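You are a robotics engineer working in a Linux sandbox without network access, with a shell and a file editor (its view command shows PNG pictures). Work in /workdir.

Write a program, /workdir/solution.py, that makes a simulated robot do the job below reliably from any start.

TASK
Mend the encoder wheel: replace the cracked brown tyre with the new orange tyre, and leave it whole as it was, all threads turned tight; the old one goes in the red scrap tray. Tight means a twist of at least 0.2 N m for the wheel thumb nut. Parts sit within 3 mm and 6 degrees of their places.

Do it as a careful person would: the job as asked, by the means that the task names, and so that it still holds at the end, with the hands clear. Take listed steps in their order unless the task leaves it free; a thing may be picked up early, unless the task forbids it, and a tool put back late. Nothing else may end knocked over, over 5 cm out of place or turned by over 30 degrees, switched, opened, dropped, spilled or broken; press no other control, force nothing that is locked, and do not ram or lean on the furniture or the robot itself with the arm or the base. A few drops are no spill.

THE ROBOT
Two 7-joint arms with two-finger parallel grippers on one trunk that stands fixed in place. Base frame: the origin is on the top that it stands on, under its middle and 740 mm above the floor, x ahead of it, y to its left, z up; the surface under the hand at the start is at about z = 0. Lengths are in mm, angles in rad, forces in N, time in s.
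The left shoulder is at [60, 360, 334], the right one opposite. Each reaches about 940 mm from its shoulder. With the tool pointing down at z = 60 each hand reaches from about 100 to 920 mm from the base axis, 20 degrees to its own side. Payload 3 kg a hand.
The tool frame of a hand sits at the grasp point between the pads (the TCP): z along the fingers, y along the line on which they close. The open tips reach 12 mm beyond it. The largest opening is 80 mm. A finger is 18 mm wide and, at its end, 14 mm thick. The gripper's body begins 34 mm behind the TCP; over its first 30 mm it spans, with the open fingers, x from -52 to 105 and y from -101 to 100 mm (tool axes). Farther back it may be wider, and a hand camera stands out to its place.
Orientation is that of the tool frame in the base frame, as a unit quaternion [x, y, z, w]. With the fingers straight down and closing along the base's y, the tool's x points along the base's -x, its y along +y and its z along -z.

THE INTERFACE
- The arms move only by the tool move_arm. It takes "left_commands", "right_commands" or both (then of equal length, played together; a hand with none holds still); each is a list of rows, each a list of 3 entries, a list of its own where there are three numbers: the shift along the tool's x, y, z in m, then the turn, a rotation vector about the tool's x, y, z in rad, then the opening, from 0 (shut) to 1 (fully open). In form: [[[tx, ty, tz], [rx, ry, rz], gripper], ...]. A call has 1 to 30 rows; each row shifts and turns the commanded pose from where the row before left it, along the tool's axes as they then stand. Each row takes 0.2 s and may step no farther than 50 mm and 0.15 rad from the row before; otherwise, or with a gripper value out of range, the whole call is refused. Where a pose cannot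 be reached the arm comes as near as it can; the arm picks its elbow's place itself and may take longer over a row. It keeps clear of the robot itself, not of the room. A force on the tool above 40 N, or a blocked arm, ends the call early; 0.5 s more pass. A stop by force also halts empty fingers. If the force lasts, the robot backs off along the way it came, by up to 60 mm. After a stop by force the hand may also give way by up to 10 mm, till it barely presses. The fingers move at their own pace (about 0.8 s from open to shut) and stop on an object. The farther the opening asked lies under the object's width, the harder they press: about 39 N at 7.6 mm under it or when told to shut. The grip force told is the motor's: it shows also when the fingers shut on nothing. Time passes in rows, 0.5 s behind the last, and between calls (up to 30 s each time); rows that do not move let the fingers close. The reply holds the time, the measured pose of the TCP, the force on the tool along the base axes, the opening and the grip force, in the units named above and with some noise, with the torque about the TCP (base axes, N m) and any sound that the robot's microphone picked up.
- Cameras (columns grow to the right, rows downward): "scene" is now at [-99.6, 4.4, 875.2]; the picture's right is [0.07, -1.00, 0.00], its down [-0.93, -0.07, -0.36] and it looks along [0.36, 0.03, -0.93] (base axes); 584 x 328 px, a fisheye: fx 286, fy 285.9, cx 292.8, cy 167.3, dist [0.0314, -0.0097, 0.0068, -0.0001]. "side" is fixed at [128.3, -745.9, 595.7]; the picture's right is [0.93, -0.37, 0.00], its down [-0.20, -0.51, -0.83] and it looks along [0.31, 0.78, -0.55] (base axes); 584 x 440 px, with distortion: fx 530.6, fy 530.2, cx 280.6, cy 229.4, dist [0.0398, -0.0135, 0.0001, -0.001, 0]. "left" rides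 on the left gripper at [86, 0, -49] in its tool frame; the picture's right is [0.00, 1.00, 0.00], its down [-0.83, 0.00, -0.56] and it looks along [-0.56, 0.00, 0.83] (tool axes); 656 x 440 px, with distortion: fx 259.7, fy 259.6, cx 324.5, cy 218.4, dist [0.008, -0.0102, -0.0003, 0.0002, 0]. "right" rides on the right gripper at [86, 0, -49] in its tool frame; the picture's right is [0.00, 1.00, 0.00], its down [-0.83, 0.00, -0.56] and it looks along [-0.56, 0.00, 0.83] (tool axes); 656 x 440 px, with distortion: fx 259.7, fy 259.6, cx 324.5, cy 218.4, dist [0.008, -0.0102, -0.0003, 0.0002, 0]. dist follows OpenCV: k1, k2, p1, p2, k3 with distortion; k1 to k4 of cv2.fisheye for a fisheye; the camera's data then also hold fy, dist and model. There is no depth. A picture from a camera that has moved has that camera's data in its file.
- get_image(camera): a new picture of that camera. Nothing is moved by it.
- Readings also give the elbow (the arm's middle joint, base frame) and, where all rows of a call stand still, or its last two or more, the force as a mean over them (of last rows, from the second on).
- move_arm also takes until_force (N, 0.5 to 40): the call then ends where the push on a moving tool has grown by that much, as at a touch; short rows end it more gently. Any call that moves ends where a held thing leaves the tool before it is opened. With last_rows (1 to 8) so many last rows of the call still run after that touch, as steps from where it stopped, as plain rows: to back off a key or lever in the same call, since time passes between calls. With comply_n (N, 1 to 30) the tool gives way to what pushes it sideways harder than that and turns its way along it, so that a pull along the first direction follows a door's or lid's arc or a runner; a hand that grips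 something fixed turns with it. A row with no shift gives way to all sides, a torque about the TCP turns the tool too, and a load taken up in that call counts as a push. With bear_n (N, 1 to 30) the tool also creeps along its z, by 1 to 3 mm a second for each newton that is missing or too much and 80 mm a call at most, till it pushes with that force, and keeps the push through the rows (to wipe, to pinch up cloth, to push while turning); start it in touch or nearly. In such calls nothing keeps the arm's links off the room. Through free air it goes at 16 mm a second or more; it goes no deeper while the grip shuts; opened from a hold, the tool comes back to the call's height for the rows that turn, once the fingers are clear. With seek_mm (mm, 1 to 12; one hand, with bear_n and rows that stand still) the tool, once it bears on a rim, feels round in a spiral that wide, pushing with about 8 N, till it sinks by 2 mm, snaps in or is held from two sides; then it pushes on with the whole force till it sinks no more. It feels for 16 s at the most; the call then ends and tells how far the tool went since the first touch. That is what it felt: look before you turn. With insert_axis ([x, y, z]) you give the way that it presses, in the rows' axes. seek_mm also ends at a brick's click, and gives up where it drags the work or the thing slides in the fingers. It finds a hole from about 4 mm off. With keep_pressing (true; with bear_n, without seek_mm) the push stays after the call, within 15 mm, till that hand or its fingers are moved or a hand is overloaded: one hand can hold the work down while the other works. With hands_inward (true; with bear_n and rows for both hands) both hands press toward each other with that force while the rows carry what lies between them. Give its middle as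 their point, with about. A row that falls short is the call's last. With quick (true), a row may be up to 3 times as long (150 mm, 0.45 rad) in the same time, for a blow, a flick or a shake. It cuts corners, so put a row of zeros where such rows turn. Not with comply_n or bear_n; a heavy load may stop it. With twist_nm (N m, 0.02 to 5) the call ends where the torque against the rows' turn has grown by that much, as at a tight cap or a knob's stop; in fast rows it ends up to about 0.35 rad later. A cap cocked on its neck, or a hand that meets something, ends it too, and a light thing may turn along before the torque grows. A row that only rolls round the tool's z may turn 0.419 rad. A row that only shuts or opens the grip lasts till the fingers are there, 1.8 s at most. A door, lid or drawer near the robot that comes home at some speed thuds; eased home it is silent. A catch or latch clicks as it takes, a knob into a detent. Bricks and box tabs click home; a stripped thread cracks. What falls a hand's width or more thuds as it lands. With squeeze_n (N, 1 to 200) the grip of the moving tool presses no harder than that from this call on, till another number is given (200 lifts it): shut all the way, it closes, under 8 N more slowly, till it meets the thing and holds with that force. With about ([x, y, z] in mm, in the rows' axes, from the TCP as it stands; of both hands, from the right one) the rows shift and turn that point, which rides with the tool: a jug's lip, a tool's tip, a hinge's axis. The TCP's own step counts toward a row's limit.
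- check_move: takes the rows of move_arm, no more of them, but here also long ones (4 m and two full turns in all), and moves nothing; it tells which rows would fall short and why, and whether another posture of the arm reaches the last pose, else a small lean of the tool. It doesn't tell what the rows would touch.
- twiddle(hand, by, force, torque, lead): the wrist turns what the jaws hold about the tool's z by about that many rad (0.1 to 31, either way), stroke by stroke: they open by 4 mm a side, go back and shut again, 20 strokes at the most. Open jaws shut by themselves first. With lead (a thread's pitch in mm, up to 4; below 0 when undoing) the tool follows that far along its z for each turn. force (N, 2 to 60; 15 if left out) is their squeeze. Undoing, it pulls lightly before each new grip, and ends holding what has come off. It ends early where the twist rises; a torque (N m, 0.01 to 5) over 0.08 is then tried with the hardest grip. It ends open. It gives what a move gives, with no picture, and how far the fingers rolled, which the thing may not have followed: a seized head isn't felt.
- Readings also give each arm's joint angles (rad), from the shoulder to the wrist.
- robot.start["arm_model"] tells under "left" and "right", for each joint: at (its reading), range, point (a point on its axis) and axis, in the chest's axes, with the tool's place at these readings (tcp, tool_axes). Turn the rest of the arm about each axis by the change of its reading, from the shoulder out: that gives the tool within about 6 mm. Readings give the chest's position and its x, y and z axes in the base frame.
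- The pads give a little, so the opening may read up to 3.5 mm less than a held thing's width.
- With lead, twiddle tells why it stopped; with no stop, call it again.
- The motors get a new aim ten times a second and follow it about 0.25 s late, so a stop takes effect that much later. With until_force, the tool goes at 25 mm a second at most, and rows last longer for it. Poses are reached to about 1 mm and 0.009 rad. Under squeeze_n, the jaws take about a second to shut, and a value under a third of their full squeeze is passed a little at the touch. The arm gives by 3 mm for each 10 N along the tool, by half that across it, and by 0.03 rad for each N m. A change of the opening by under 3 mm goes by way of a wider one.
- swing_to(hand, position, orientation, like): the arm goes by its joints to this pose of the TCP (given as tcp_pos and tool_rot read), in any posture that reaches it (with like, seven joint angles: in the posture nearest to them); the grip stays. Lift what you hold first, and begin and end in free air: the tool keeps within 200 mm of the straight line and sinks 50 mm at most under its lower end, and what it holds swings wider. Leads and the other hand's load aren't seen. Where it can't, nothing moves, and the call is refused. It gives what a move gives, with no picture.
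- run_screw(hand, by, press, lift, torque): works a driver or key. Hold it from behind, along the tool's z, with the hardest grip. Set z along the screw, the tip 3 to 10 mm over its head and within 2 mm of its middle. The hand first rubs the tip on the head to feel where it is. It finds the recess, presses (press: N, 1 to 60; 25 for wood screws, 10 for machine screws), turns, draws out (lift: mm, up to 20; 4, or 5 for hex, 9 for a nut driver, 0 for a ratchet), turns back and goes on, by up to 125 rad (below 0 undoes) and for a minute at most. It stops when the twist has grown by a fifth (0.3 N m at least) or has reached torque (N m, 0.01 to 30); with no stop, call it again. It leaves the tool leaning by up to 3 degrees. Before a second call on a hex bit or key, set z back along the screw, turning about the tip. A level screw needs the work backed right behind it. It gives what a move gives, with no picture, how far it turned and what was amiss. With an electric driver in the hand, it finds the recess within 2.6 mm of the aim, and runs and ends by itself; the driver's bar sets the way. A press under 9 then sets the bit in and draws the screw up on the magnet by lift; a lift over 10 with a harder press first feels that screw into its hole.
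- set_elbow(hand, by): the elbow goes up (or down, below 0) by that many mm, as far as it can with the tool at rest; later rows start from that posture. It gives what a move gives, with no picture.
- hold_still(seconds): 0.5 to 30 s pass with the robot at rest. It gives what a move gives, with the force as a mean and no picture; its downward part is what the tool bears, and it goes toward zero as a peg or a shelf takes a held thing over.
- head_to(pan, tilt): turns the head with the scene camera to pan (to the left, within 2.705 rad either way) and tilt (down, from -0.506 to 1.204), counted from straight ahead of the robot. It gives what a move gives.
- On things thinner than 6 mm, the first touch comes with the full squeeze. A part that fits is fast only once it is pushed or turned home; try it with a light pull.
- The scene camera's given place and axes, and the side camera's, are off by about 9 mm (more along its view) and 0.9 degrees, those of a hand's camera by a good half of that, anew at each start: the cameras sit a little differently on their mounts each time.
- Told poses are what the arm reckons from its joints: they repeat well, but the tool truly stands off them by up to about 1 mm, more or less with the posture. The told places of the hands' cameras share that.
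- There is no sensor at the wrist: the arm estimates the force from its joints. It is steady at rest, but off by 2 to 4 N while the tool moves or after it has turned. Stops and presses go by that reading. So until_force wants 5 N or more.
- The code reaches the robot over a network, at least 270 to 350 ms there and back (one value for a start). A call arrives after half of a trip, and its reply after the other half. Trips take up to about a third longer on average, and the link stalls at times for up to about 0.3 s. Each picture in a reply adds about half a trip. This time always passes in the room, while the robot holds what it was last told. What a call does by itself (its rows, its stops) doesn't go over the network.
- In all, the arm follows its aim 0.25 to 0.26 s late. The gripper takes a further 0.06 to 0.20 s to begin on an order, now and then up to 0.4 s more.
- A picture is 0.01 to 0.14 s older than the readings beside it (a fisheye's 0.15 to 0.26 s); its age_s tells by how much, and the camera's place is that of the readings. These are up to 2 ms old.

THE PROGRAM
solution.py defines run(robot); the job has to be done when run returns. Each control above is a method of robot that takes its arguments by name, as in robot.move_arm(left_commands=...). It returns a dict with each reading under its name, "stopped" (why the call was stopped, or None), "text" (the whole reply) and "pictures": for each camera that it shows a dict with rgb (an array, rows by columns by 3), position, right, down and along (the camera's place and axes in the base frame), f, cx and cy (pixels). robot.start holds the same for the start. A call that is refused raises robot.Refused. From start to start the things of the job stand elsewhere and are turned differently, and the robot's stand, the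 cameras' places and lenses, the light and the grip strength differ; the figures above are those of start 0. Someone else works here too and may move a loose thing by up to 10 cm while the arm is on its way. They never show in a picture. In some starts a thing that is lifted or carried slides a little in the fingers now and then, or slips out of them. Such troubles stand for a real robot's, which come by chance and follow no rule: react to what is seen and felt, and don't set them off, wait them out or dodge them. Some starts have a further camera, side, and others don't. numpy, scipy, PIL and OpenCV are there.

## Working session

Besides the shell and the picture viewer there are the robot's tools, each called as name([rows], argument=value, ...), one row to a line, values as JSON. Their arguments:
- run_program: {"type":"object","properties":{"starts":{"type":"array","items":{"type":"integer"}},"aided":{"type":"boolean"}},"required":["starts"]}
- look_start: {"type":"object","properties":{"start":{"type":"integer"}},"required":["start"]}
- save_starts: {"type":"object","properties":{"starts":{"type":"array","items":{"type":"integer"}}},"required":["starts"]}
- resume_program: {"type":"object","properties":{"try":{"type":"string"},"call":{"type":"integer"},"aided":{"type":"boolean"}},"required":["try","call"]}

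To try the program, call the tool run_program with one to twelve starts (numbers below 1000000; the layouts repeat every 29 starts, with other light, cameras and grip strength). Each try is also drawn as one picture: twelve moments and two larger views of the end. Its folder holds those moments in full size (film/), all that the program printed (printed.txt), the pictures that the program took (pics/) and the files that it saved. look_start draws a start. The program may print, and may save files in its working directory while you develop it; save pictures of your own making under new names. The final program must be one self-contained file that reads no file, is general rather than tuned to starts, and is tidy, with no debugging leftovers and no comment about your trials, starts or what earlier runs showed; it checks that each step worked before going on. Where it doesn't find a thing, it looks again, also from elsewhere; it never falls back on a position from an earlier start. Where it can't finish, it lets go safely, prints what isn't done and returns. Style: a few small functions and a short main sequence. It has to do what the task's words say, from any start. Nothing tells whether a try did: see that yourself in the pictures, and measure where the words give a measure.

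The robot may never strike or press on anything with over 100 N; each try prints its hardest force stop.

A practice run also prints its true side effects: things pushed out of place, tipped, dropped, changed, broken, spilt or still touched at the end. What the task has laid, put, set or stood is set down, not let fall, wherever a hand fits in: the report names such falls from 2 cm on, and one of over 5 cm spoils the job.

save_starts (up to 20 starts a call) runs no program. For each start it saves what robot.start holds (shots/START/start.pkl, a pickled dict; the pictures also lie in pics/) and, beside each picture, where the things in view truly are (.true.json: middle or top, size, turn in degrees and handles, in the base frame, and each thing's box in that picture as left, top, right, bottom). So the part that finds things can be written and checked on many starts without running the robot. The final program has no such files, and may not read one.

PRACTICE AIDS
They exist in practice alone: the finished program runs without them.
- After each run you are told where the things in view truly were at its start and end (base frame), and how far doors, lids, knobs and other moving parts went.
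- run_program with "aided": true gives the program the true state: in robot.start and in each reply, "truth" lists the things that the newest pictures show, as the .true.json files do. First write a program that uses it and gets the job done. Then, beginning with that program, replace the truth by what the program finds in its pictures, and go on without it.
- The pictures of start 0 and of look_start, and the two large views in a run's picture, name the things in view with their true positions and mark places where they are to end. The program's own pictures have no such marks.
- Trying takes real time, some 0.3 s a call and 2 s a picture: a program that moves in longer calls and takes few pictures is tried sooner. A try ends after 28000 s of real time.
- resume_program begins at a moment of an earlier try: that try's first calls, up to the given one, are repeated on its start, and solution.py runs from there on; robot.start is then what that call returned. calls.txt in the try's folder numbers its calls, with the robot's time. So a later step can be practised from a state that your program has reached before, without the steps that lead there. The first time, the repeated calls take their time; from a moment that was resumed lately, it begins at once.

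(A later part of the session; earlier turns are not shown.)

View /workdir/dev/a.png

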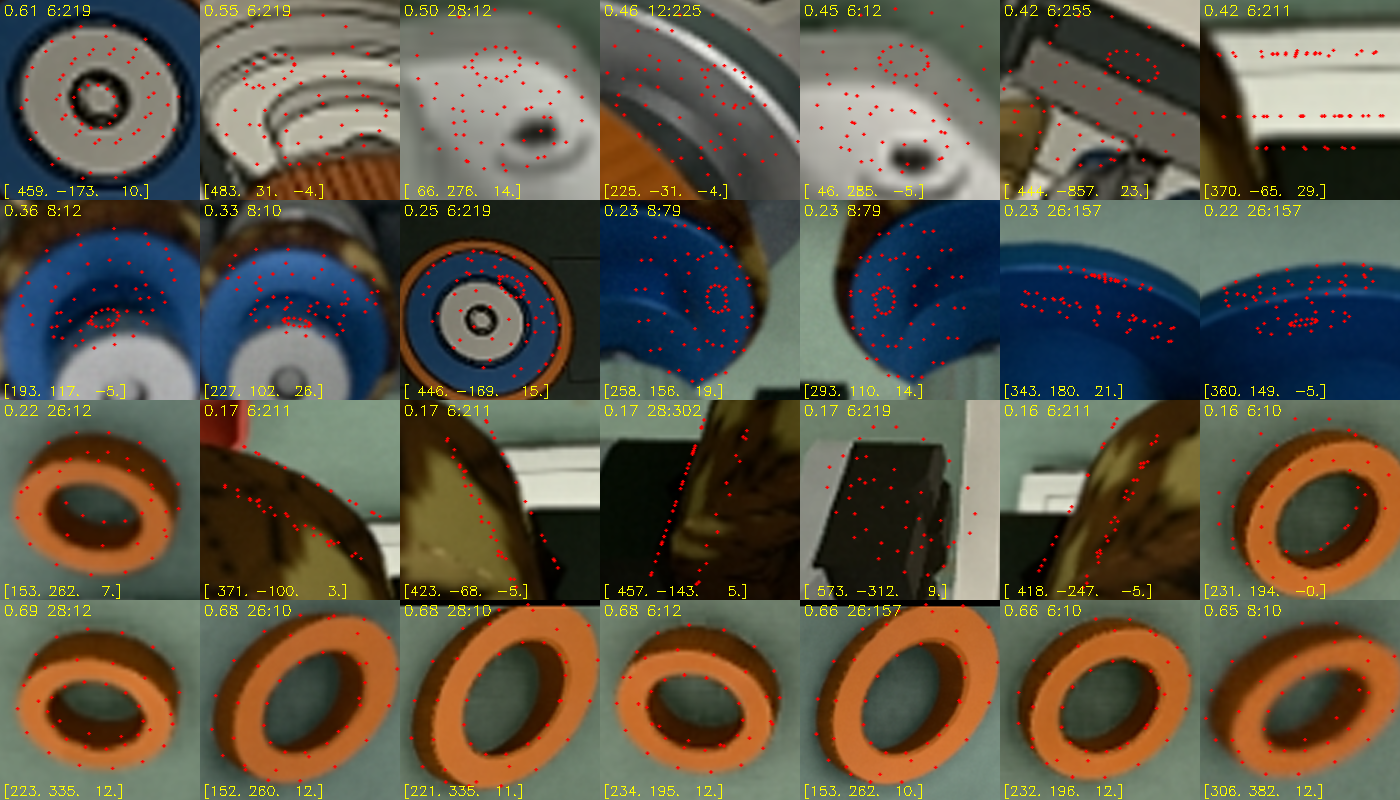

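```bash
cd /workdir && ls && wc -l src/* && cat src/1_vision.py
```

```text
dev
log.txt
old
pics
runs
shots
solution.py
src
start0
  398 src/1_vision.py
  283 src/2_hands.py
  360 src/3_job.py
 1041 total
"""Change the tyre of the encoder wheel.

The scene camera finds things roughly. A hand camera, calibrated on the four bolts of the wheel's
base, measures each part by its rims, on the bench and in the fingers. Units: mm, rad, N, N m.
"""
from collections import namedtuple
from functools import cached_property
from itertools import product

import cv2
import numpy as np
from scipy import ndimage
from scipy.optimize import least_squares
from scipy.spatial.transform import Rotation

AHEAD, LEFT, UP = np.eye(3)
FLAT = np.array([1.0, 1.0, 0.0])

# drums: (radius, bottom, top) from the part's middle; the last drum is the one to grip.
# grip: height of the TCP over that drum's middle. seat: height of the part's middle on the wheel.
# entry: height of the hub or stud that its bore goes over. least: quality of fit that counts as seen.
Part = namedtuple("Part", "name colour drums bore grip seat entry least")
NUT = Part("thumb nut", "steel", ((8.0, -7.5, -2.5), (13.2, -2.5, 7.5)), 4.0, 3.8, 105.5, 110.0, 0.35)
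PLATE = Part("side plate", "blue", ((23.7, -7.0, -3.0), (14.75, -3.0, 7.0)), 4.3, 8.3, 91.0, 110.0, 0.28)
OLD_TYRE = Part("old tyre", "brown", ((27.5, -8.0, 8.0),), 17.0, 5.5, 76.0, 84.0, 0.16)
NEW_TYRE = Part("new tyre", "orange", ((27.5, -8.0, 8.0),), 17.0, 5.5, 76.0, 84.0, 0.28)
BOLTS = np.array([(x, y, 10.0) for x in (-32.0, 32.0) for y in (-62.0, 62.0)])
WASHER_RADIUS = 7.0
THREAD_PITCH, THREAD_LENGTH, TIGHT = 1.25, 7.5, 0.2
TRAY_SIZE = np.array([110.0, 130.0, 28.0])
MAT_COLOUR = np.float32([0.38, 0.47, 0.41])
PLAIN_BROWN = np.float32([0.24, 0.14, 0.05])

Lie = namedtuple("Lie", "centre axis")
Frame = namedtuple("Frame", "origin turn")


def yawed(angle):
    return Rotation.from_euler("z", angle)


def unit(vectors):
    return vectors / (np.linalg.norm(vectors, axis=-1, keepdims=True) + 1e-9)


def apart(a, b):
    """Level distance between points."""
    return np.linalg.norm((a - b)[..., :2], axis=-1)


def tilt(lie):
    return np.arccos(np.clip(lie.axis[2], -1, 1))


def underside(part, axis):
    """How far the part reaches below its middle."""
    return max(radius * np.hypot(*axis[:2]) - level * axis[2] for radius, *levels in part.drums for level in levels)


def grid(centre, half_x, half_y, cell):
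    """Level grid of points round a centre."""
    x, y = np.mgrid[-half_x:half_x + cell / 2:cell, -half_y:half_y + cell / 2:cell]
    return centre + np.stack([x, y, 0 * x], axis=-1)


CELL = 2.0
BENCH = grid(np.array([240.0, 0.0, 0.0]), 300, 600, CELL)


# ---------------------------------------------------------------- pictures

def sample(image, pixels):
    """Values of an image at an array of pixels; zero outside it."""
    table = pixels.astype(np.float32).reshape(len(pixels), -1, 2)
    return cv2.remap(image, table, None, cv2.INTER_LINEAR).reshape(pixels.shape[:-1] + image.shape[2:])


def greenness(rgb):
    return 1 - (rgb[..., 0] + rgb[..., 2] + 0.04) / (2 * rgb[..., 1] + 0.04)


class View:
    """A picture, balanced on the green mat. mount corrects the camera's told place and axes."""

    def __init__(self, picture, mount):
        self.picture, self.blurs = picture, {}
        self.remount(mount)
        rgb = picture["rgb"].astype(np.float32) / 255
        soft = cv2.GaussianBlur(rgb, (0, 0), 3)
        green = greenness(soft)
        mat = soft[green > np.percentile(green, 90) - 0.04]
        self.rgb = rgb * MAT_COLOUR / np.median(mat, axis=0)

    def remount(self, mount):
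        axes = np.column_stack([self.picture[key] for key in ("right", "down", "along")])
        self.origin = self.picture["position"] + axes @ mount[:3]
        self.axes = axes @ Rotation.from_rotvec(mount[3:]).as_matrix()

    def project(self, points):
        lens, k = self.picture, self.picture.get("dist", np.zeros(5))
        local = (points - self.origin) @ self.axes
        depth = np.maximum(local[..., 2], 0.4 * np.hypot(local[..., 0], local[..., 1]) + 1e-6)
        x, y = local[..., 0] / depth, local[..., 1] / depth
        r2 = x * x + y * y + 1e-12
        if lens.get("model") == "fisheye":
            t2 = np.arctan(np.sqrt(r2)) ** 2
            gain = np.sqrt(t2 / r2) * (1 + t2 * (k[0] + t2 * (k[1] + t2 * (k[2] + t2 * k[3]))))
            u, v = x * gain, y * gain
        else:
            gain = 1 + r2 * (k[0] + r2 * (k[1] + r2 * k[4])) + 2 * (k[2] * y + k[3] * x)
            u, v = x * gain + k[3] * r2, y * gain + k[2] * r2
        return np.stack([lens["f"] * u + lens["cx"], lens.get("fy", lens["f"]) * v + lens["cy"]], -1)

    @cached_property
    def masks(self):
        soft = cv2.GaussianBlur(self.rgb, (0, 0), 0.7)
        hue, strength, value = cv2.split(cv2.cvtColor(soft, cv2.COLOR_RGB2HSV))
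        green = greenness(cv2.GaussianBlur(self.rgb, (0, 0), 1.2))
        orange = (hue > 15) & (hue < 36) & (strength > 0.55) & (value > 0.24)
        masks = {
            "mat": (green > 0.08) & (hue > 85) & (hue < 180) & (value > 0.15),
            "blue": (hue > 195) & (hue < 235) & (strength > 0.38) & (value > 0.17),
            "red": ((hue < 12) | (hue > 340)) & (strength > 0.35) & (value > 0.2),
            "orange": orange,
            "brown": (hue > 20) & (hue < 65) & (strength > 0.28) & ~orange,
            "steel": (green < 0.09) & (strength < 0.27) & (value > 0.2),
        }
        return {name: mask.astype(np.float32) for name, mask in masks.items()}

    def shows(self, colour, points):
        return sample(self.masks[colour], self.project(points))

    def blurred(self, colour, sigma):
        """The picture, without the old tyre's pattern and with a colour's mask as a fourth channel."""
        if (colour, sigma) not in self.blurs:
            plain = np.where(self.masks[colour][..., None] * (colour == "brown"), PLAIN_BROWN, self.rgb)
            self.blurs[colour, sigma] = cv2.GaussianBlur(np.dstack([plain, self.masks[colour]]), (0, 0), sigma)
        return self.blurs[colour, sigma]

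    def outline(self, rings):
        """(pixels, their normals) of rings of points."""
        pixels = self.project(rings)
        along = unit(np.roll(pixels, 1, axis=-2) - np.roll(pixels, -1, axis=-2))
        return pixels, along[..., ::-1] * (1, -1)


# ---------------------------------------------------------------- finding things

def spot_filter(image, inner, outer, margin):
    """How much a ring or disc stands out from a band round it; radii in cells."""
    size = int(outer + 2 * margin) + 1
    radius = np.hypot(*np.mgrid[-size:size + 1, -size:size + 1])
    spot = (radius >= inner) & (radius <= outer)
    band = (radius > outer + margin) & (radius <= outer + 2 * margin)
    return cv2.filter2D(image, -1, spot / spot.sum() - band / band.sum())


def likeness(view, part, points):
    """For a level grid of points: how much the colours there look like the part."""
    radius = max(drum[0] for drum in part.drums)
    return spot_filter(view.shows(part.colour, points), part.bore / CELL, radius / CELL, 8 / CELL)


def peaks(scores, points, least):
    """The points where the scores peak, best first."""
    top = (scores > least) & (scores == ndimage.maximum_filter(scores, 25))
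    found = []
    for point in points[top][np.argsort(-scores[top])]:
        if all(apart(point, other) > 25 for other in found):
            found.append(point)
    return found


def broad(view, points):
    """For a level grid of points: which lie off the mat, or behind a thing much larger than the parts."""
    bench = ndimage.uniform_filter(view.shows("mat", points) + view.shows("red", points), int(30 / CELL))
    return ndimage.grey_opening(bench < 0.5, int(140 / CELL))


def sightings(view, part, points):
    """The points of a level grid where the colours look like the part, likeliest first."""
    return peaks(likeness(view, part, points) * ~broad(view, points), points, 0.25)


def find_tray(view):
    """Frame of the red tray, with y along its long side, or None."""
    points = BENCH + TRAY_SIZE[2] * UP
    red = (view.shows("red", points) > 0.5).astype(np.uint8)
    outlines = cv2.findContours(cv2.morphologyEx(red, cv2.MORPH_OPEN, np.ones((3, 3))),
                                cv2.RETR_EXTERNAL, cv2.CHAIN_APPROX_SIMPLE)[0]
    for outline in sorted(outlines, key=cv2.contourArea, reverse=True)[:3]:
        corners = cv2.boxPoints(cv2.minAreaRect(outline))[:, ::-1] * CELL + points[0, 0, :2]
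        sides = sorted(np.diff(corners[:3], axis=0), key=np.linalg.norm)
        if np.all(np.abs(np.linalg.norm(sides, axis=1) - TRAY_SIZE[:2]) < 25):
            return Frame(np.append(corners.mean(axis=0), 0), yawed(np.arctan2(-sides[1][0], sides[1][1])))
    return None


def washer_map(view, points, cell):
    """For a level grid of points: how much each looks like a bright washer on the dark base."""
    light = sample(view.rgb.min(axis=2), view.project(points))
    ground = ndimage.grey_opening(ndimage.gaussian_filter(light, 1 / cell), int(18 / cell))
    bright = np.clip((light / (ground + 0.03) - 1.3) / 0.7, 0, 1)
    return spot_filter(bright, 0, WASHER_RADIUS / cell, 2 / cell)


def find_wheel(view):
    """Rough frame of the wheel's base, from its pattern of bolts and its blue plate, or None."""
    points = BENCH + BOLTS[0, 2] * UP
    washers = ndimage.gaussian_filter(ndimage.maximum_filter(washer_map(view, points, CELL), 4), 1)
    plate = ndimage.maximum_filter(likeness(view, PLATE, BENCH + PLATE.seat * UP), 9)
    cells = np.argwhere(plate > 0.15)
    best, frame = 0.25, None
    for yaw in np.radians(np.arange(-90, 90, 2)) if len(cells) else ():
        offsets = yawed(yaw).apply(BOLTS)[:, None, :2] / CELL
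        scores = ndimage.map_coordinates(washers, (cells + offsets).T, order=1)
        scores = np.sort(scores, axis=1)[:, :3].mean(axis=1)
        if scores.max() > best:
            best, frame = scores.max(), Frame(BENCH[tuple(cells[scores.argmax()])], yawed(yaw))
    return frame


def find_bolts(view, wheel, within):
    """[(bolt in the base's frame, its pixel)] for the bolts seen within so many mm of their places."""
    found, cell = [], 0.25
    for bolt in BOLTS:
        place = wheel.origin + wheel.turn.apply(bolt)
        points = grid(place, within + 16, within + 16, cell)
        scores = washer_map(view, points, cell) * (apart(points, place) < within + 2)
        if scores.max() > 0.6:
            weights = np.maximum(scores - 0.8 * scores.max(), 0)
            found.append((bolt, view.project(np.tensordot(weights, points) / weights.sum())))
    return found


def find_nut(view, wheel):
    """Like find_bolts, for the thumb nut on its seat: a mark near the camera."""
    seat = NUT.seat * UP
    lie, quality = fit_part(view, NUT, Lie(wheel.origin + seat, UP), (4 * AHEAD, 4 * LEFT), crowd=15)
    return [(seat, view.project(lie.centre))] if quality > NUT.least else []


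def bolt_misses(view, wheel, bolts):
    return [miss for bolt, pixel in bolts
            for miss in view.project(wheel.origin + wheel.turn.apply(bolt)) - pixel]


def fit_mount(views, wheel, with_nut):
    """(mount of a hand camera, frame of the wheel) that explain the bolts in these views, or None."""
    def unpack(x):
        for view in views:
            view.remount(x[:6])
        return Frame(np.append(x[6:8], 0), yawed(x[8]))

    def misses(x):
        frame = unpack(x)
        pixels = [miss for view, bolts in zip(views, seen) for miss in bolt_misses(view, frame, bolts)]
        return np.r_[pixels, x[:3] / 40, x[3:6] / 0.05]

    x = np.r_[np.zeros(6), wheel.origin[:2], wheel.turn.as_rotvec()[2]]
    for within in (16, 6, 2):
        seen = [find_bolts(view, unpack(x), within) for view in views]
        if sum(map(len, seen)) < 2 * len(views):
            return None
        if with_nut and within < 8:
            seen = [bolts + 3 * find_nut(view, unpack(x)) for view, bolts in zip(views, seen)]
        result = least_squares(misses, x, loss="soft_l1", f_scale=0.3, x_scale="jac")
        x = result.x
    return (x[:6], unpack(x)) if np.median(np.abs(result.fun)) < 0.5 else None


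def wheel_in(view, wheel):
    """Where the wheel's axis stands by this view's bolts, which cancels the error of the arm's posture."""
    bolts = find_bolts(view, wheel, 3)

    def misses(shift):
        return np.r_[bolt_misses(view, Frame(wheel.origin + shift, wheel.turn), bolts), 0.3 * shift]

    return wheel.origin + least_squares(misses, np.zeros(3), loss="soft_l1", f_scale=0.3).x


def rims(view, part, centres, axes, count):
    """For many guesses of how a part lies: (a ring on its face, [(a rim, which of its points show)])."""
    eye = view.origin - centres
    height = np.sum(eye * axes, axis=1, keepdims=True)
    toward = unit(eye - height * axes)
    reach = np.sum(eye * toward, axis=1, keepdims=True)
    angles = np.linspace(0, 2 * np.pi, count, endpoint=False)
    cos, sin = np.cos(angles), np.sin(angles)
    spokes = cos[:, None] * toward[:, None] + sin[:, None] * np.cross(axes, toward)[:, None]

    def ring(radius, level):
        return (centres + level * axes)[:, None] + radius * spokes

    bore = ring(part.bore, np.where(height > 0, part.drums[-1][2], part.drums[0][1]))
    found = [(bore, np.ones(bore.shape[:2], bool))]
    for drum, (end, facing) in product(part.drums, ((1, -1), (2, 1))):
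        radius, level = drum[0], drum[end]
        seen = (facing * (height - level) > 0) | (reach * cos > radius)
        for other in set(part.drums) - {drum}:
            for cut in np.linspace(other[1] + 0.1, other[2] - 0.1, 3):
                t = (cut - level) / (height - level + 1e-6)
                passing = np.hypot((1 - t) * radius * cos + t * reach, (1 - t) * radius * sin)
                seen &= (t < 0) | (passing > other[0])
        found.append((ring(radius, level), seen))
    radius, bottom, top = part.drums[-1]
    return ring(0.4 * part.bore + 0.6 * radius, np.where(height > 0, top, bottom)), found


def agreement(view, part, centres, axes):
    """For many guesses: from 0 to 1, how well the part's colour fills its face and edges follow its rims."""
    face, edges = rims(view, part, centres, axes, 32)
    rings, seen = (np.stack(column, axis=1) for column in zip(*edges))
    pixels, normals = view.outline(rings)
    along = normals[..., ::-1] * (1, -1)
    a, b, c, d = (sample(view.blurred(part.colour, 1.1), pixels + 1.8 * way) for way in (normals, -normals, along, -along))
    weights = np.float32([1, 1, 1, 0 if part is NUT else 0.02])
    step, slip = np.sqrt((a - b) ** 2 @ weights), np.sqrt((c - d) ** 2 @ weights)
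    edge = np.maximum(step - 0.7 * slip, 0) / (step + 0.08) * np.minimum(0.3 + np.maximum(a, b)[..., 3], 1)
    found, shown = (seen * edge).sum(axis=2), seen.sum(axis=2)
    widest = 1 + 2 * part.drums.index(max(part.drums)) + np.arange(2)
    outer, bore = found[:, widest].sum(axis=1) / shown[:, widest].sum(axis=1), found[:, 0] / shown[:, 0]
    whole = found.sum(axis=1) / np.sqrt(100 * shown.sum(axis=1))
    filled = view.shows(part.colour, face).mean(axis=1)
    facing = np.abs(np.sum(unit(view.origin - centres) * axes, axis=1))
    return whole * np.minimum([0.15 + filled, 0.4 + 1.7 * facing, 1.2 * outer / (whole + 0.01), 0.4 + 1.5 * bore], 1).prod(axis=0)


def sharpen(view, part, lies, x):
    """Improve the numbers x of a lie till its rims run along the nearest edges."""
    offsets = np.arange(-3, 3.01, 0.1)

    def rings(x):
        return map(np.vstack, zip(*rims(view, part, *lies(x[None]), 90)[1]))

    def misses(x):
        off = np.sum((view.project(next(rings(x)))[seen] - pixels) * normals, axis=1) - edge
        return np.r_[weight * off, 0.3 * x]

    for reach in (2.5, 1.5, 1.5):
        points, seen = rings(x)
        pixels, normals = (values[seen] for values in view.outline(points))
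        a, b = (sample(view.blurred(part.colour, 0.7), pixels[:, None] + (offsets[:, None] + side) * normals[:, None])
                for side in (0.5, -0.5))
        steps = ndimage.gaussian_filter1d(np.linalg.norm((a - b)[..., :3], axis=-1), 4)
        steps *= (steps > np.roll(steps, 1, 1)) & (steps > np.roll(steps, -1, 1)) & (np.abs(offsets) < 2.9)
        steps *= np.exp(-(offsets / reach) ** 2 / 2)
        edge, weight = offsets[steps.argmax(axis=1)], np.minimum(steps.max(axis=1) / 0.04, 1)
        x = least_squares(misses, x, loss="cauchy", f_scale=0.3 * reach, xtol=1e-3).x
    return x


def fit_part(view, part, guess, shifts, tilts=(), crowd=50):
    """(lie, quality) of the part, searched by evolution within the given shifts and tilts of a guess."""
    moves = np.array([np.r_[s, 0, 0, 0] for s in shifts] + [np.r_[0, 0, 0, t] for t in tilts])

    def lies(x):
        return guess.centre + x @ moves[:, :3], Rotation.from_rotvec(x @ moves[:, 3:]).apply(guess.axis)

    rng = np.random.default_rng(0)
    x = rng.uniform(-1, 1, (20 * crowd, len(moves))) * rng.uniform(0.2, 1, (20 * crowd, 1))
    scores = agreement(view, part, *lies(x))
    for _ in range(8 * len(moves)):
        best = np.argsort(-scores)[:crowd]
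        a, b, c = x[rng.choice(best, (3, 2 * crowd))]
        fresh = np.clip(a + rng.uniform(0.2, 0.8, (2 * crowd, 1)) * (b - c), -1, 1)
        x, scores = np.vstack([x[best], fresh]), np.r_[scores[best], agreement(view, part, *lies(fresh))]
    return Lie(*lies(np.clip(sharpen(view, part, lies, x[scores.argmax()]), -1.2, 1.2))), scores.max()


def fit_any_way(view, part, centre, within, axes):
    """(lie, quality) of the part near a point: flat, either way up, unless it fits much better near one of the axes."""
    two_sided, shifts = len(part.drums) > 1, within * np.eye(3)
    fits = [fit_part(view, part, Lie(centre, axis), shifts) for axis in (UP, -UP)[:1 + two_sided]]
    for axis in axes:
        lie, quality = fit_part(view, part, Lie(centre, axis), shifts, 0.7 * np.linalg.svd(axis[None])[2][1:])
        fits.append((lie if two_sided or lie.axis[2] > 0 else Lie(lie.centre, -lie.axis), 0.8 * quality))
    return max(fits, key=lambda fit: fit[1])


def lie_near(view, part, guess):
    """How the part lies, if the view shows it near a guess; else None."""
    lie, quality = fit_any_way(view, part, guess.centre, 10, [guess.axis])
    return lie if quality > part.least else None


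def lie_anywhere(view, part, place, wheel):
    """How the part lies at the given place, or else on the bench or the wheel; None if it is not seen."""
    seen = sightings(view, part, grid(view.origin * FLAT + 12 * UP, 280, 280, CELL))[:5]
    axes = (UP, AHEAD, LEFT, -UP, -AHEAD, -LEFT)[:3 * len(part.drums)]
    best, found = part.least, None
    for centre in [place, *sorted(seen, key=lambda point: apart(point, place)), wheel.origin + 100 * UP]:
        lie, quality = fit_any_way(view, part, centre, 14, axes)
        if quality > best:
            best, found = quality, lie
        if best > 1.4 * part.least:
            break
    return found
```

```bash
cd /workdir && cat src/2_hands.py
```

```text
# ---------------------------------------------------------------- the hands

TRAVEL_HEIGHT = 150.0
REACH = (310.0, 780.0)
WRIST_MIDDLE = -0.785


class Trouble(Exception):
    """A step did not work out."""


def pointing_down(yaw, pitch=0.0):
    return Rotation.from_euler("yz", (np.pi + pitch, yaw))


def heading(turn):
    x, y, _ = turn.apply(LEFT)
    return np.arctan2(-x, y)


def wrapped(angle):
    return (angle + np.pi) % (2 * np.pi) - np.pi


def raised(pose, by):
    return Frame(pose.origin + by * UP, pose.turn)


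def at_height(pose, height):
    return raised(pose, height - pose.origin[2])


def difference(a, b):
    """How far two poses are apart; a turn counts as the way of a point 60 mm out."""
    return np.linalg.norm(a.origin - b.origin) + 60 * (a.turn.inv() * b.turn).magnitude()


class Hand:
    """One arm with its gripper and camera. load is (part, its lie in the tool's frame) or None."""

    def __init__(self, robot, side):
        self.robot, self.side = robot, side
        self.sign = 1 if side == "left" else -1
        self.shoulder = np.array([60.0, 360.0 * self.sign, 0.0])
        self.gate = Frame(np.array([300.0, 620.0 * self.sign, 480.0]), pointing_down(0))
        self.berth = Frame(np.array([-210.0, 780.0 * self.sign, 480.0]), pointing_down(1.4 * self.sign))
        self.mount, self.load, self.opening = None, None, 80.0
        self.read(robot.start)

    def read(self, reply):
        self.pose = Frame(np.array(reply[f"{self.side}_tcp_pos"]), Rotation.from_quat(reply[f"{self.side}_tool_rot"]))
        self.width, self.joints = reply[f"{self.side}_gripper_width"], reply[f"{self.side}_joint angles"]
        if self.load and self.width < 8:
            name, self.load = self.load[0].name, None
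            raise Trouble(f"the {name} slipped out of the fingers")
        return reply.get("stopped")

    def look(self):
        reply = self.robot.get_image(camera=self.side)
        return View(reply["pictures"][self.side], np.zeros(6) if self.mount is None else self.mount)

    def polar(self, point):
        x, y, z = point - self.shoulder
        return np.array([np.hypot(x, y), np.arctan2(y, x), z])

    def margin(self, point):
        """How far a point lies inside the ring that this hand reaches from above."""
        distance = apart(point, self.shoulder)
        return np.minimum(distance - REACH[0], REACH[1] - distance)

    def strain(self, pose):
        """Zero for a pose that the arm takes with ease, more the nearer it comes to its limits."""
        wrist = pose.origin - 210 * pose.turn.apply(UP)
        roll = wrapped(self.sign * (heading(pose.turn) - self.polar(wrist)[1]) - WRIST_MIDDLE)
        return 100 * max(abs(roll) - 2.4, 0) + max(-self.margin(wrist), 0)

    def rows(self, poses, step, turn_step=0.13):
        """Rows that swing round the shoulder through these poses and keep the wrist within its range."""
        rows, wrist = [], self.joints[6] - WRIST_MIDDLE
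        for start, goal in zip([self.pose, *poses], poses):
            way = self.polar(goal.origin) - self.polar(start.origin)
            wind = wrapped(wrist + self.sign * (heading(goal.turn) - heading(start.turn) - way[1])) - wrist
            wrist, spin = wrist + wind, self.sign * wind + way[1]
            lean = ((yawed(spin) * start.turn).inv() * goal.turn).as_rotvec()
            count = max(np.linalg.norm(goal.origin - start.origin) / step, (abs(spin) + np.linalg.norm(lean)) / turn_step)
            t = np.linspace(0, 1, int(count) + 2)[:, None]
            radius, bearing, height = (self.polar(start.origin) + t * way).T
            points = np.column_stack([radius * np.cos(bearing), radius * np.sin(bearing), height])
            turns = Rotation.from_rotvec(t * spin * UP) * start.turn * Rotation.from_rotvec(t * lean)
            shifts = turns[:-1].inv().apply(np.diff(points, axis=0)) / 1000
            rolls = (turns[:-1].inv() * turns[1:]).as_rotvec()
            rows += [[shift.tolist(), roll.tolist(), self.opening / 80] for shift, roll in zip(shifts, rolls)]
        return rows

    def play(self, rows, **options):
        """Play rows; returns why they were stopped, or None."""
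        for first in range(0, len(rows), 30):
            stopped = self.read(self.robot.move_arm(**{f"{self.side}_commands": rows[first:first + 30]}, **options))
            if stopped:
                return stopped
        return None

    def go(self, goal, step=30.0):
        """Move through free air and make sure of arriving."""
        for _ in range(3):
            stopped = self.play(self.rows([goal], step))
            if stopped or difference(goal, self.pose) < 2.5:
                break
        if stopped or difference(goal, self.pose) > 6:
            raise Trouble(f"the {self.side} hand did not get to {goal.origin.round()}: {stopped or 'out of reach'}")

    def feel(self, goal, step, force=7):
        """Move slowly till the tool touches something; returns how many mm were left along the tool."""
        self.play(self.rows([goal], step), until_force=force)
        return abs((goal.origin - self.pose.origin) @ goal.turn.apply(UP))

    def route(self, goal):
        """Poses that lead up, across and down to a goal, clear of the robot itself; None if there are none."""
        height = max(TRAVEL_HEIGHT, goal.origin[2], self.pose.origin[2])
        up, over = at_height(self.pose, height), at_height(goal, height)
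        for via in (up, Frame(over.origin, up.turn), Frame(up.origin, over.turn)):
            rows = self.rows([up, via, over, goal], 120, 0.6)
            if "fall short" not in self.robot.check_move(**{f"{self.side}_commands": rows})["text"]:
                return [up, via, over, goal]
        return None

    def travel(self, goal):
        if difference(goal, self.pose) < 4:
            return
        route = self.route(goal)
        if not route:
            raise Trouble(f"the {self.side} hand has no way to {goal.origin.round()}")
        for pose in route:
            if difference(pose, self.pose) > 4:
                self.go(pose)

    def rise(self, height=TRAVEL_HEIGHT):
        """Go straight up, and bring the elbow up too."""
        if self.pose.origin[2] < height - 3:
            self.go(at_height(self.pose, height), step=12 if self.load else 30)
        self.read(self.robot.set_elbow(hand=self.side, by=200))

    def unwind(self):
        """Swing to the arm's plain posture, high above the bench."""
        self.play(self.rows([at_height(self.pose, 380)], 20))
        place = self.shoulder + yawed(-0.7 * self.sign).apply([350, 0, 400])
        self.read(self.robot.swing_to(hand=self.side, position=place.tolist(), like=[0.7, -0.6, 0, 2.5, 0, 1.2, 0.7],
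                                      orientation=pointing_down(0).as_quat().tolist()))

    def parked(self):
        return difference(self.berth, self.pose) < 20

    def park(self):
        if not self.parked():
            self.travel(self.gate)
            self.go(self.berth, step=40)

    def jaws(self, opening, squeeze=200):
        self.opening, self.load = min(opening, 80.0), None
        self.play([[[0, 0, 0], [0, 0, 0], self.opening / 80]], squeeze_n=squeeze)

    def clasp(self, part, squeeze=200):
        self.jaws(0, squeeze)
        if all(abs(self.width - 2 * drum[0]) > 4 for drum in part.drums):
            raise Trouble(f"the fingers did not close round the {part.name}")

    def note_load(self, part, lie):
        back = self.pose.turn.inv()
        self.load = part, Lie(back.apply(lie.centre - self.pose.origin), back.apply(lie.axis))

    def let_go(self):
        """Take the push off what the hand has set down, open, and draw back."""
        self.go(raised(self.pose, 0.7))
        self.jaws(self.width + 16)
        self.go(raised(self.pose, 35), step=10)

    def roll(self, angle, step, **options):
        """Turn about the fingers' own axis, clockwise from behind; returns why it stopped, or None."""
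        count = int(abs(angle) / step) + 1
        return self.play([[[0, 0, 0], [0, 0, angle / count], self.opening / 80]] * count, **options)


# ---------------------------------------------------------------- choosing poses

def column(x, y, radius, top, bottom=0):
    """Points that fill an upright cylinder."""
    rings = product(np.arange(radius, 0, -25), np.linspace(0, 2 * np.pi, 32), np.arange(top, bottom, -20))
    return np.array([(x + r * np.cos(angle), y + r * np.sin(angle), z) for r, angle, z in rings])


ROBOT_BODY = np.vstack([column(0, 0, 55, 400)]
                       + [column(60, y, *size) for y in (360, -360) for size in ((90, 260), (120, 400, 260))])
WHEEL_BODY = np.vstack([column(0, 0, 28, 88), column(0, 0, 14, 112), column(50, 0, 12, 82),
                        column(0, 34, 14, 34), column(0, -34, 14, 34), grid(8 * UP, 45, 75, 7.5).reshape(-1, 3)])
YAWS = np.radians(np.arange(-180, 180, 15))


def backdrop(view, wheel):
    """Points that fill what stands behind the wheel: broad things count as steep and tall."""
    tall = (broad(view, BENCH) & (BENCH[..., 0] > wheel.origin[0] + 100))[::8, ::8]
    heights = 3 * 8 * CELL * np.cumsum(tall, axis=0) * tall
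    return np.vstack([BENCH[::8, ::8][heights > z] + z * UP for z in range(20, 300, 45)])


def clutter(view, wheel, centre, spare):
    """Points on top of the low things round a place, but for a radius to spare."""
    tower = cv2.convexHull(view.project(wheel.origin + wheel.turn.apply(WHEEL_BODY)).astype(np.int32))
    others = cv2.fillConvexPoly(cv2.blur(1 - view.masks["mat"], (5, 5)), tower, 0)
    points = grid(centre * FLAT + 12 * UP, 140, 140, 5)
    tops = points + np.where(view.shows("red", points) > 0.5, TRAY_SIZE[2] - 12, 4)[..., None] * UP
    return tops[(sample(others, view.project(points)) > 0.6) & (apart(points, centre) > spare)]


def clearance(pose, opening, points):
    """Least gap between the hand at a pose and these points; below zero they overlap."""
    gap = opening / 2
    boxes = np.array([((-9, gap, -34), (9, gap + 18, 12)), ((-9, -gap - 18, -34), (9, -gap, 12)),
                      ((-52, -101, -110), (52, 101, -34)), ((0, -35, -110), (110, 35, -48)),
                      ((-55, -55, -300), (55, 55, -110))])
    local = pose.turn.inv().apply(points[apart(points, pose.origin) < 300] - pose.origin)[:, None]
    return np.maximum(boxes[:, 0] - local, local - boxes[:, 1]).max(axis=-1).min(initial=99)


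def best_pose(hand, choices, opening, points):
    """Of (cost, pose) choices, a cheap one that is clear of the points and that the arm can get to."""
    def badness(choice):
        gap = clearance(choice[1], opening, points)
        return choice[0] + hand.strain(choice[1]) - min(gap, 20) - 3 * min(gap, 0)

    for _, pose in sorted(choices, key=badness)[:30]:
        if hand.route(pose):
            return pose
    raise Trouble(f"the {hand.side} hand finds no clear way")


def vantage(hand, place, height, yaw, points):
    """A pose from which the hand's camera sees a place."""
    choices = [(0.15 * np.hypot(*back) + 6 * abs(extra),
                Frame(place * FLAT + yawed(yaw + extra).apply([*back, height]), pointing_down(yaw + extra)))
               for back in product((0, -50, -100, -150), (-100, -50, 0, 50, 100)) for extra in YAWS[::3]]
    return best_pose(hand, choices, 80, points)


def grip_pose(part, lie, turn):
    """The fingers take an upright part by its top drum, any other by its widest, and stay off the bench."""
    (_, bottom, top), height = (part.drums[-1], part.grip) if tilt(lie) < 0.7 else (max(part.drums), 3.0)
    tips = -turn.apply([(9, 0, 12), (-9, 0, 12)])[:, 2].min()
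    point = lie.centre + (bottom + top) / 2 * lie.axis
    return at_height(Frame(point, turn), max(point[2] + height - 12, 1.2) + tips)


def grip_choices(part, lie):
    """Grips across the part, the cheaper the straighter they hold it."""
    for yaw, pitch in product(YAWS, (0, -0.3, -0.48, 0.45, 0.7, 0.9)):
        turn = pointing_down(yaw, pitch)
        _, across, along = turn.inv().apply(lie.axis)
        yield 2 * abs(yaw) + 15 * bool(pitch) + 15 * abs(pitch) + 100 * abs(across) + 70 * along, grip_pose(part, lie, turn)


def slant(hand):
    """The pitch of the tool at which its load is upright."""
    x, _, z = hand.load[1].axis
    return np.arctan2(x, -z)


def carrying_pose(hand, centre, yaw):
    """The pose that holds the load as flat as the hand can, with its middle at a point."""
    pitch = np.clip(wrapped(2 * slant(hand) - 0.3) / 2 + 0.15, -0.5, 0.9)
    turn = pointing_down(yaw, pitch if abs(pitch) > 0.04 else 0.0)
    return Frame(centre - turn.apply(hand.load[1].centre), turn)


def free_spots(view, hands, wheel):
    """(cost, place) of spots on the bare mat near the wheel, with room all round and within easy reach."""
    points = grid(wheel.origin, 200, 260, CELL)
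    room = CELL * ndimage.distance_transform_edt(ndimage.uniform_filter(view.shows("mat", points), 5) > 0.55)
    distance = apart(points, wheel.origin)
    hazards = [wheel.origin[0] + 50 - points[..., 0], apart(points, UP) - 190, *(hand.margin(points) for hand in hands)]
    scores = np.minimum(room, 65) - 0.15 * np.abs(distance - 135) + 0.3 * np.minimum(hazards, 0).sum(axis=0)
    scores[room < 30] = -np.inf
    return [(-spot[2], spot * FLAT) for spot in peaks(scores, np.dstack([points[..., :2], scores]), -60)[:4]]
```

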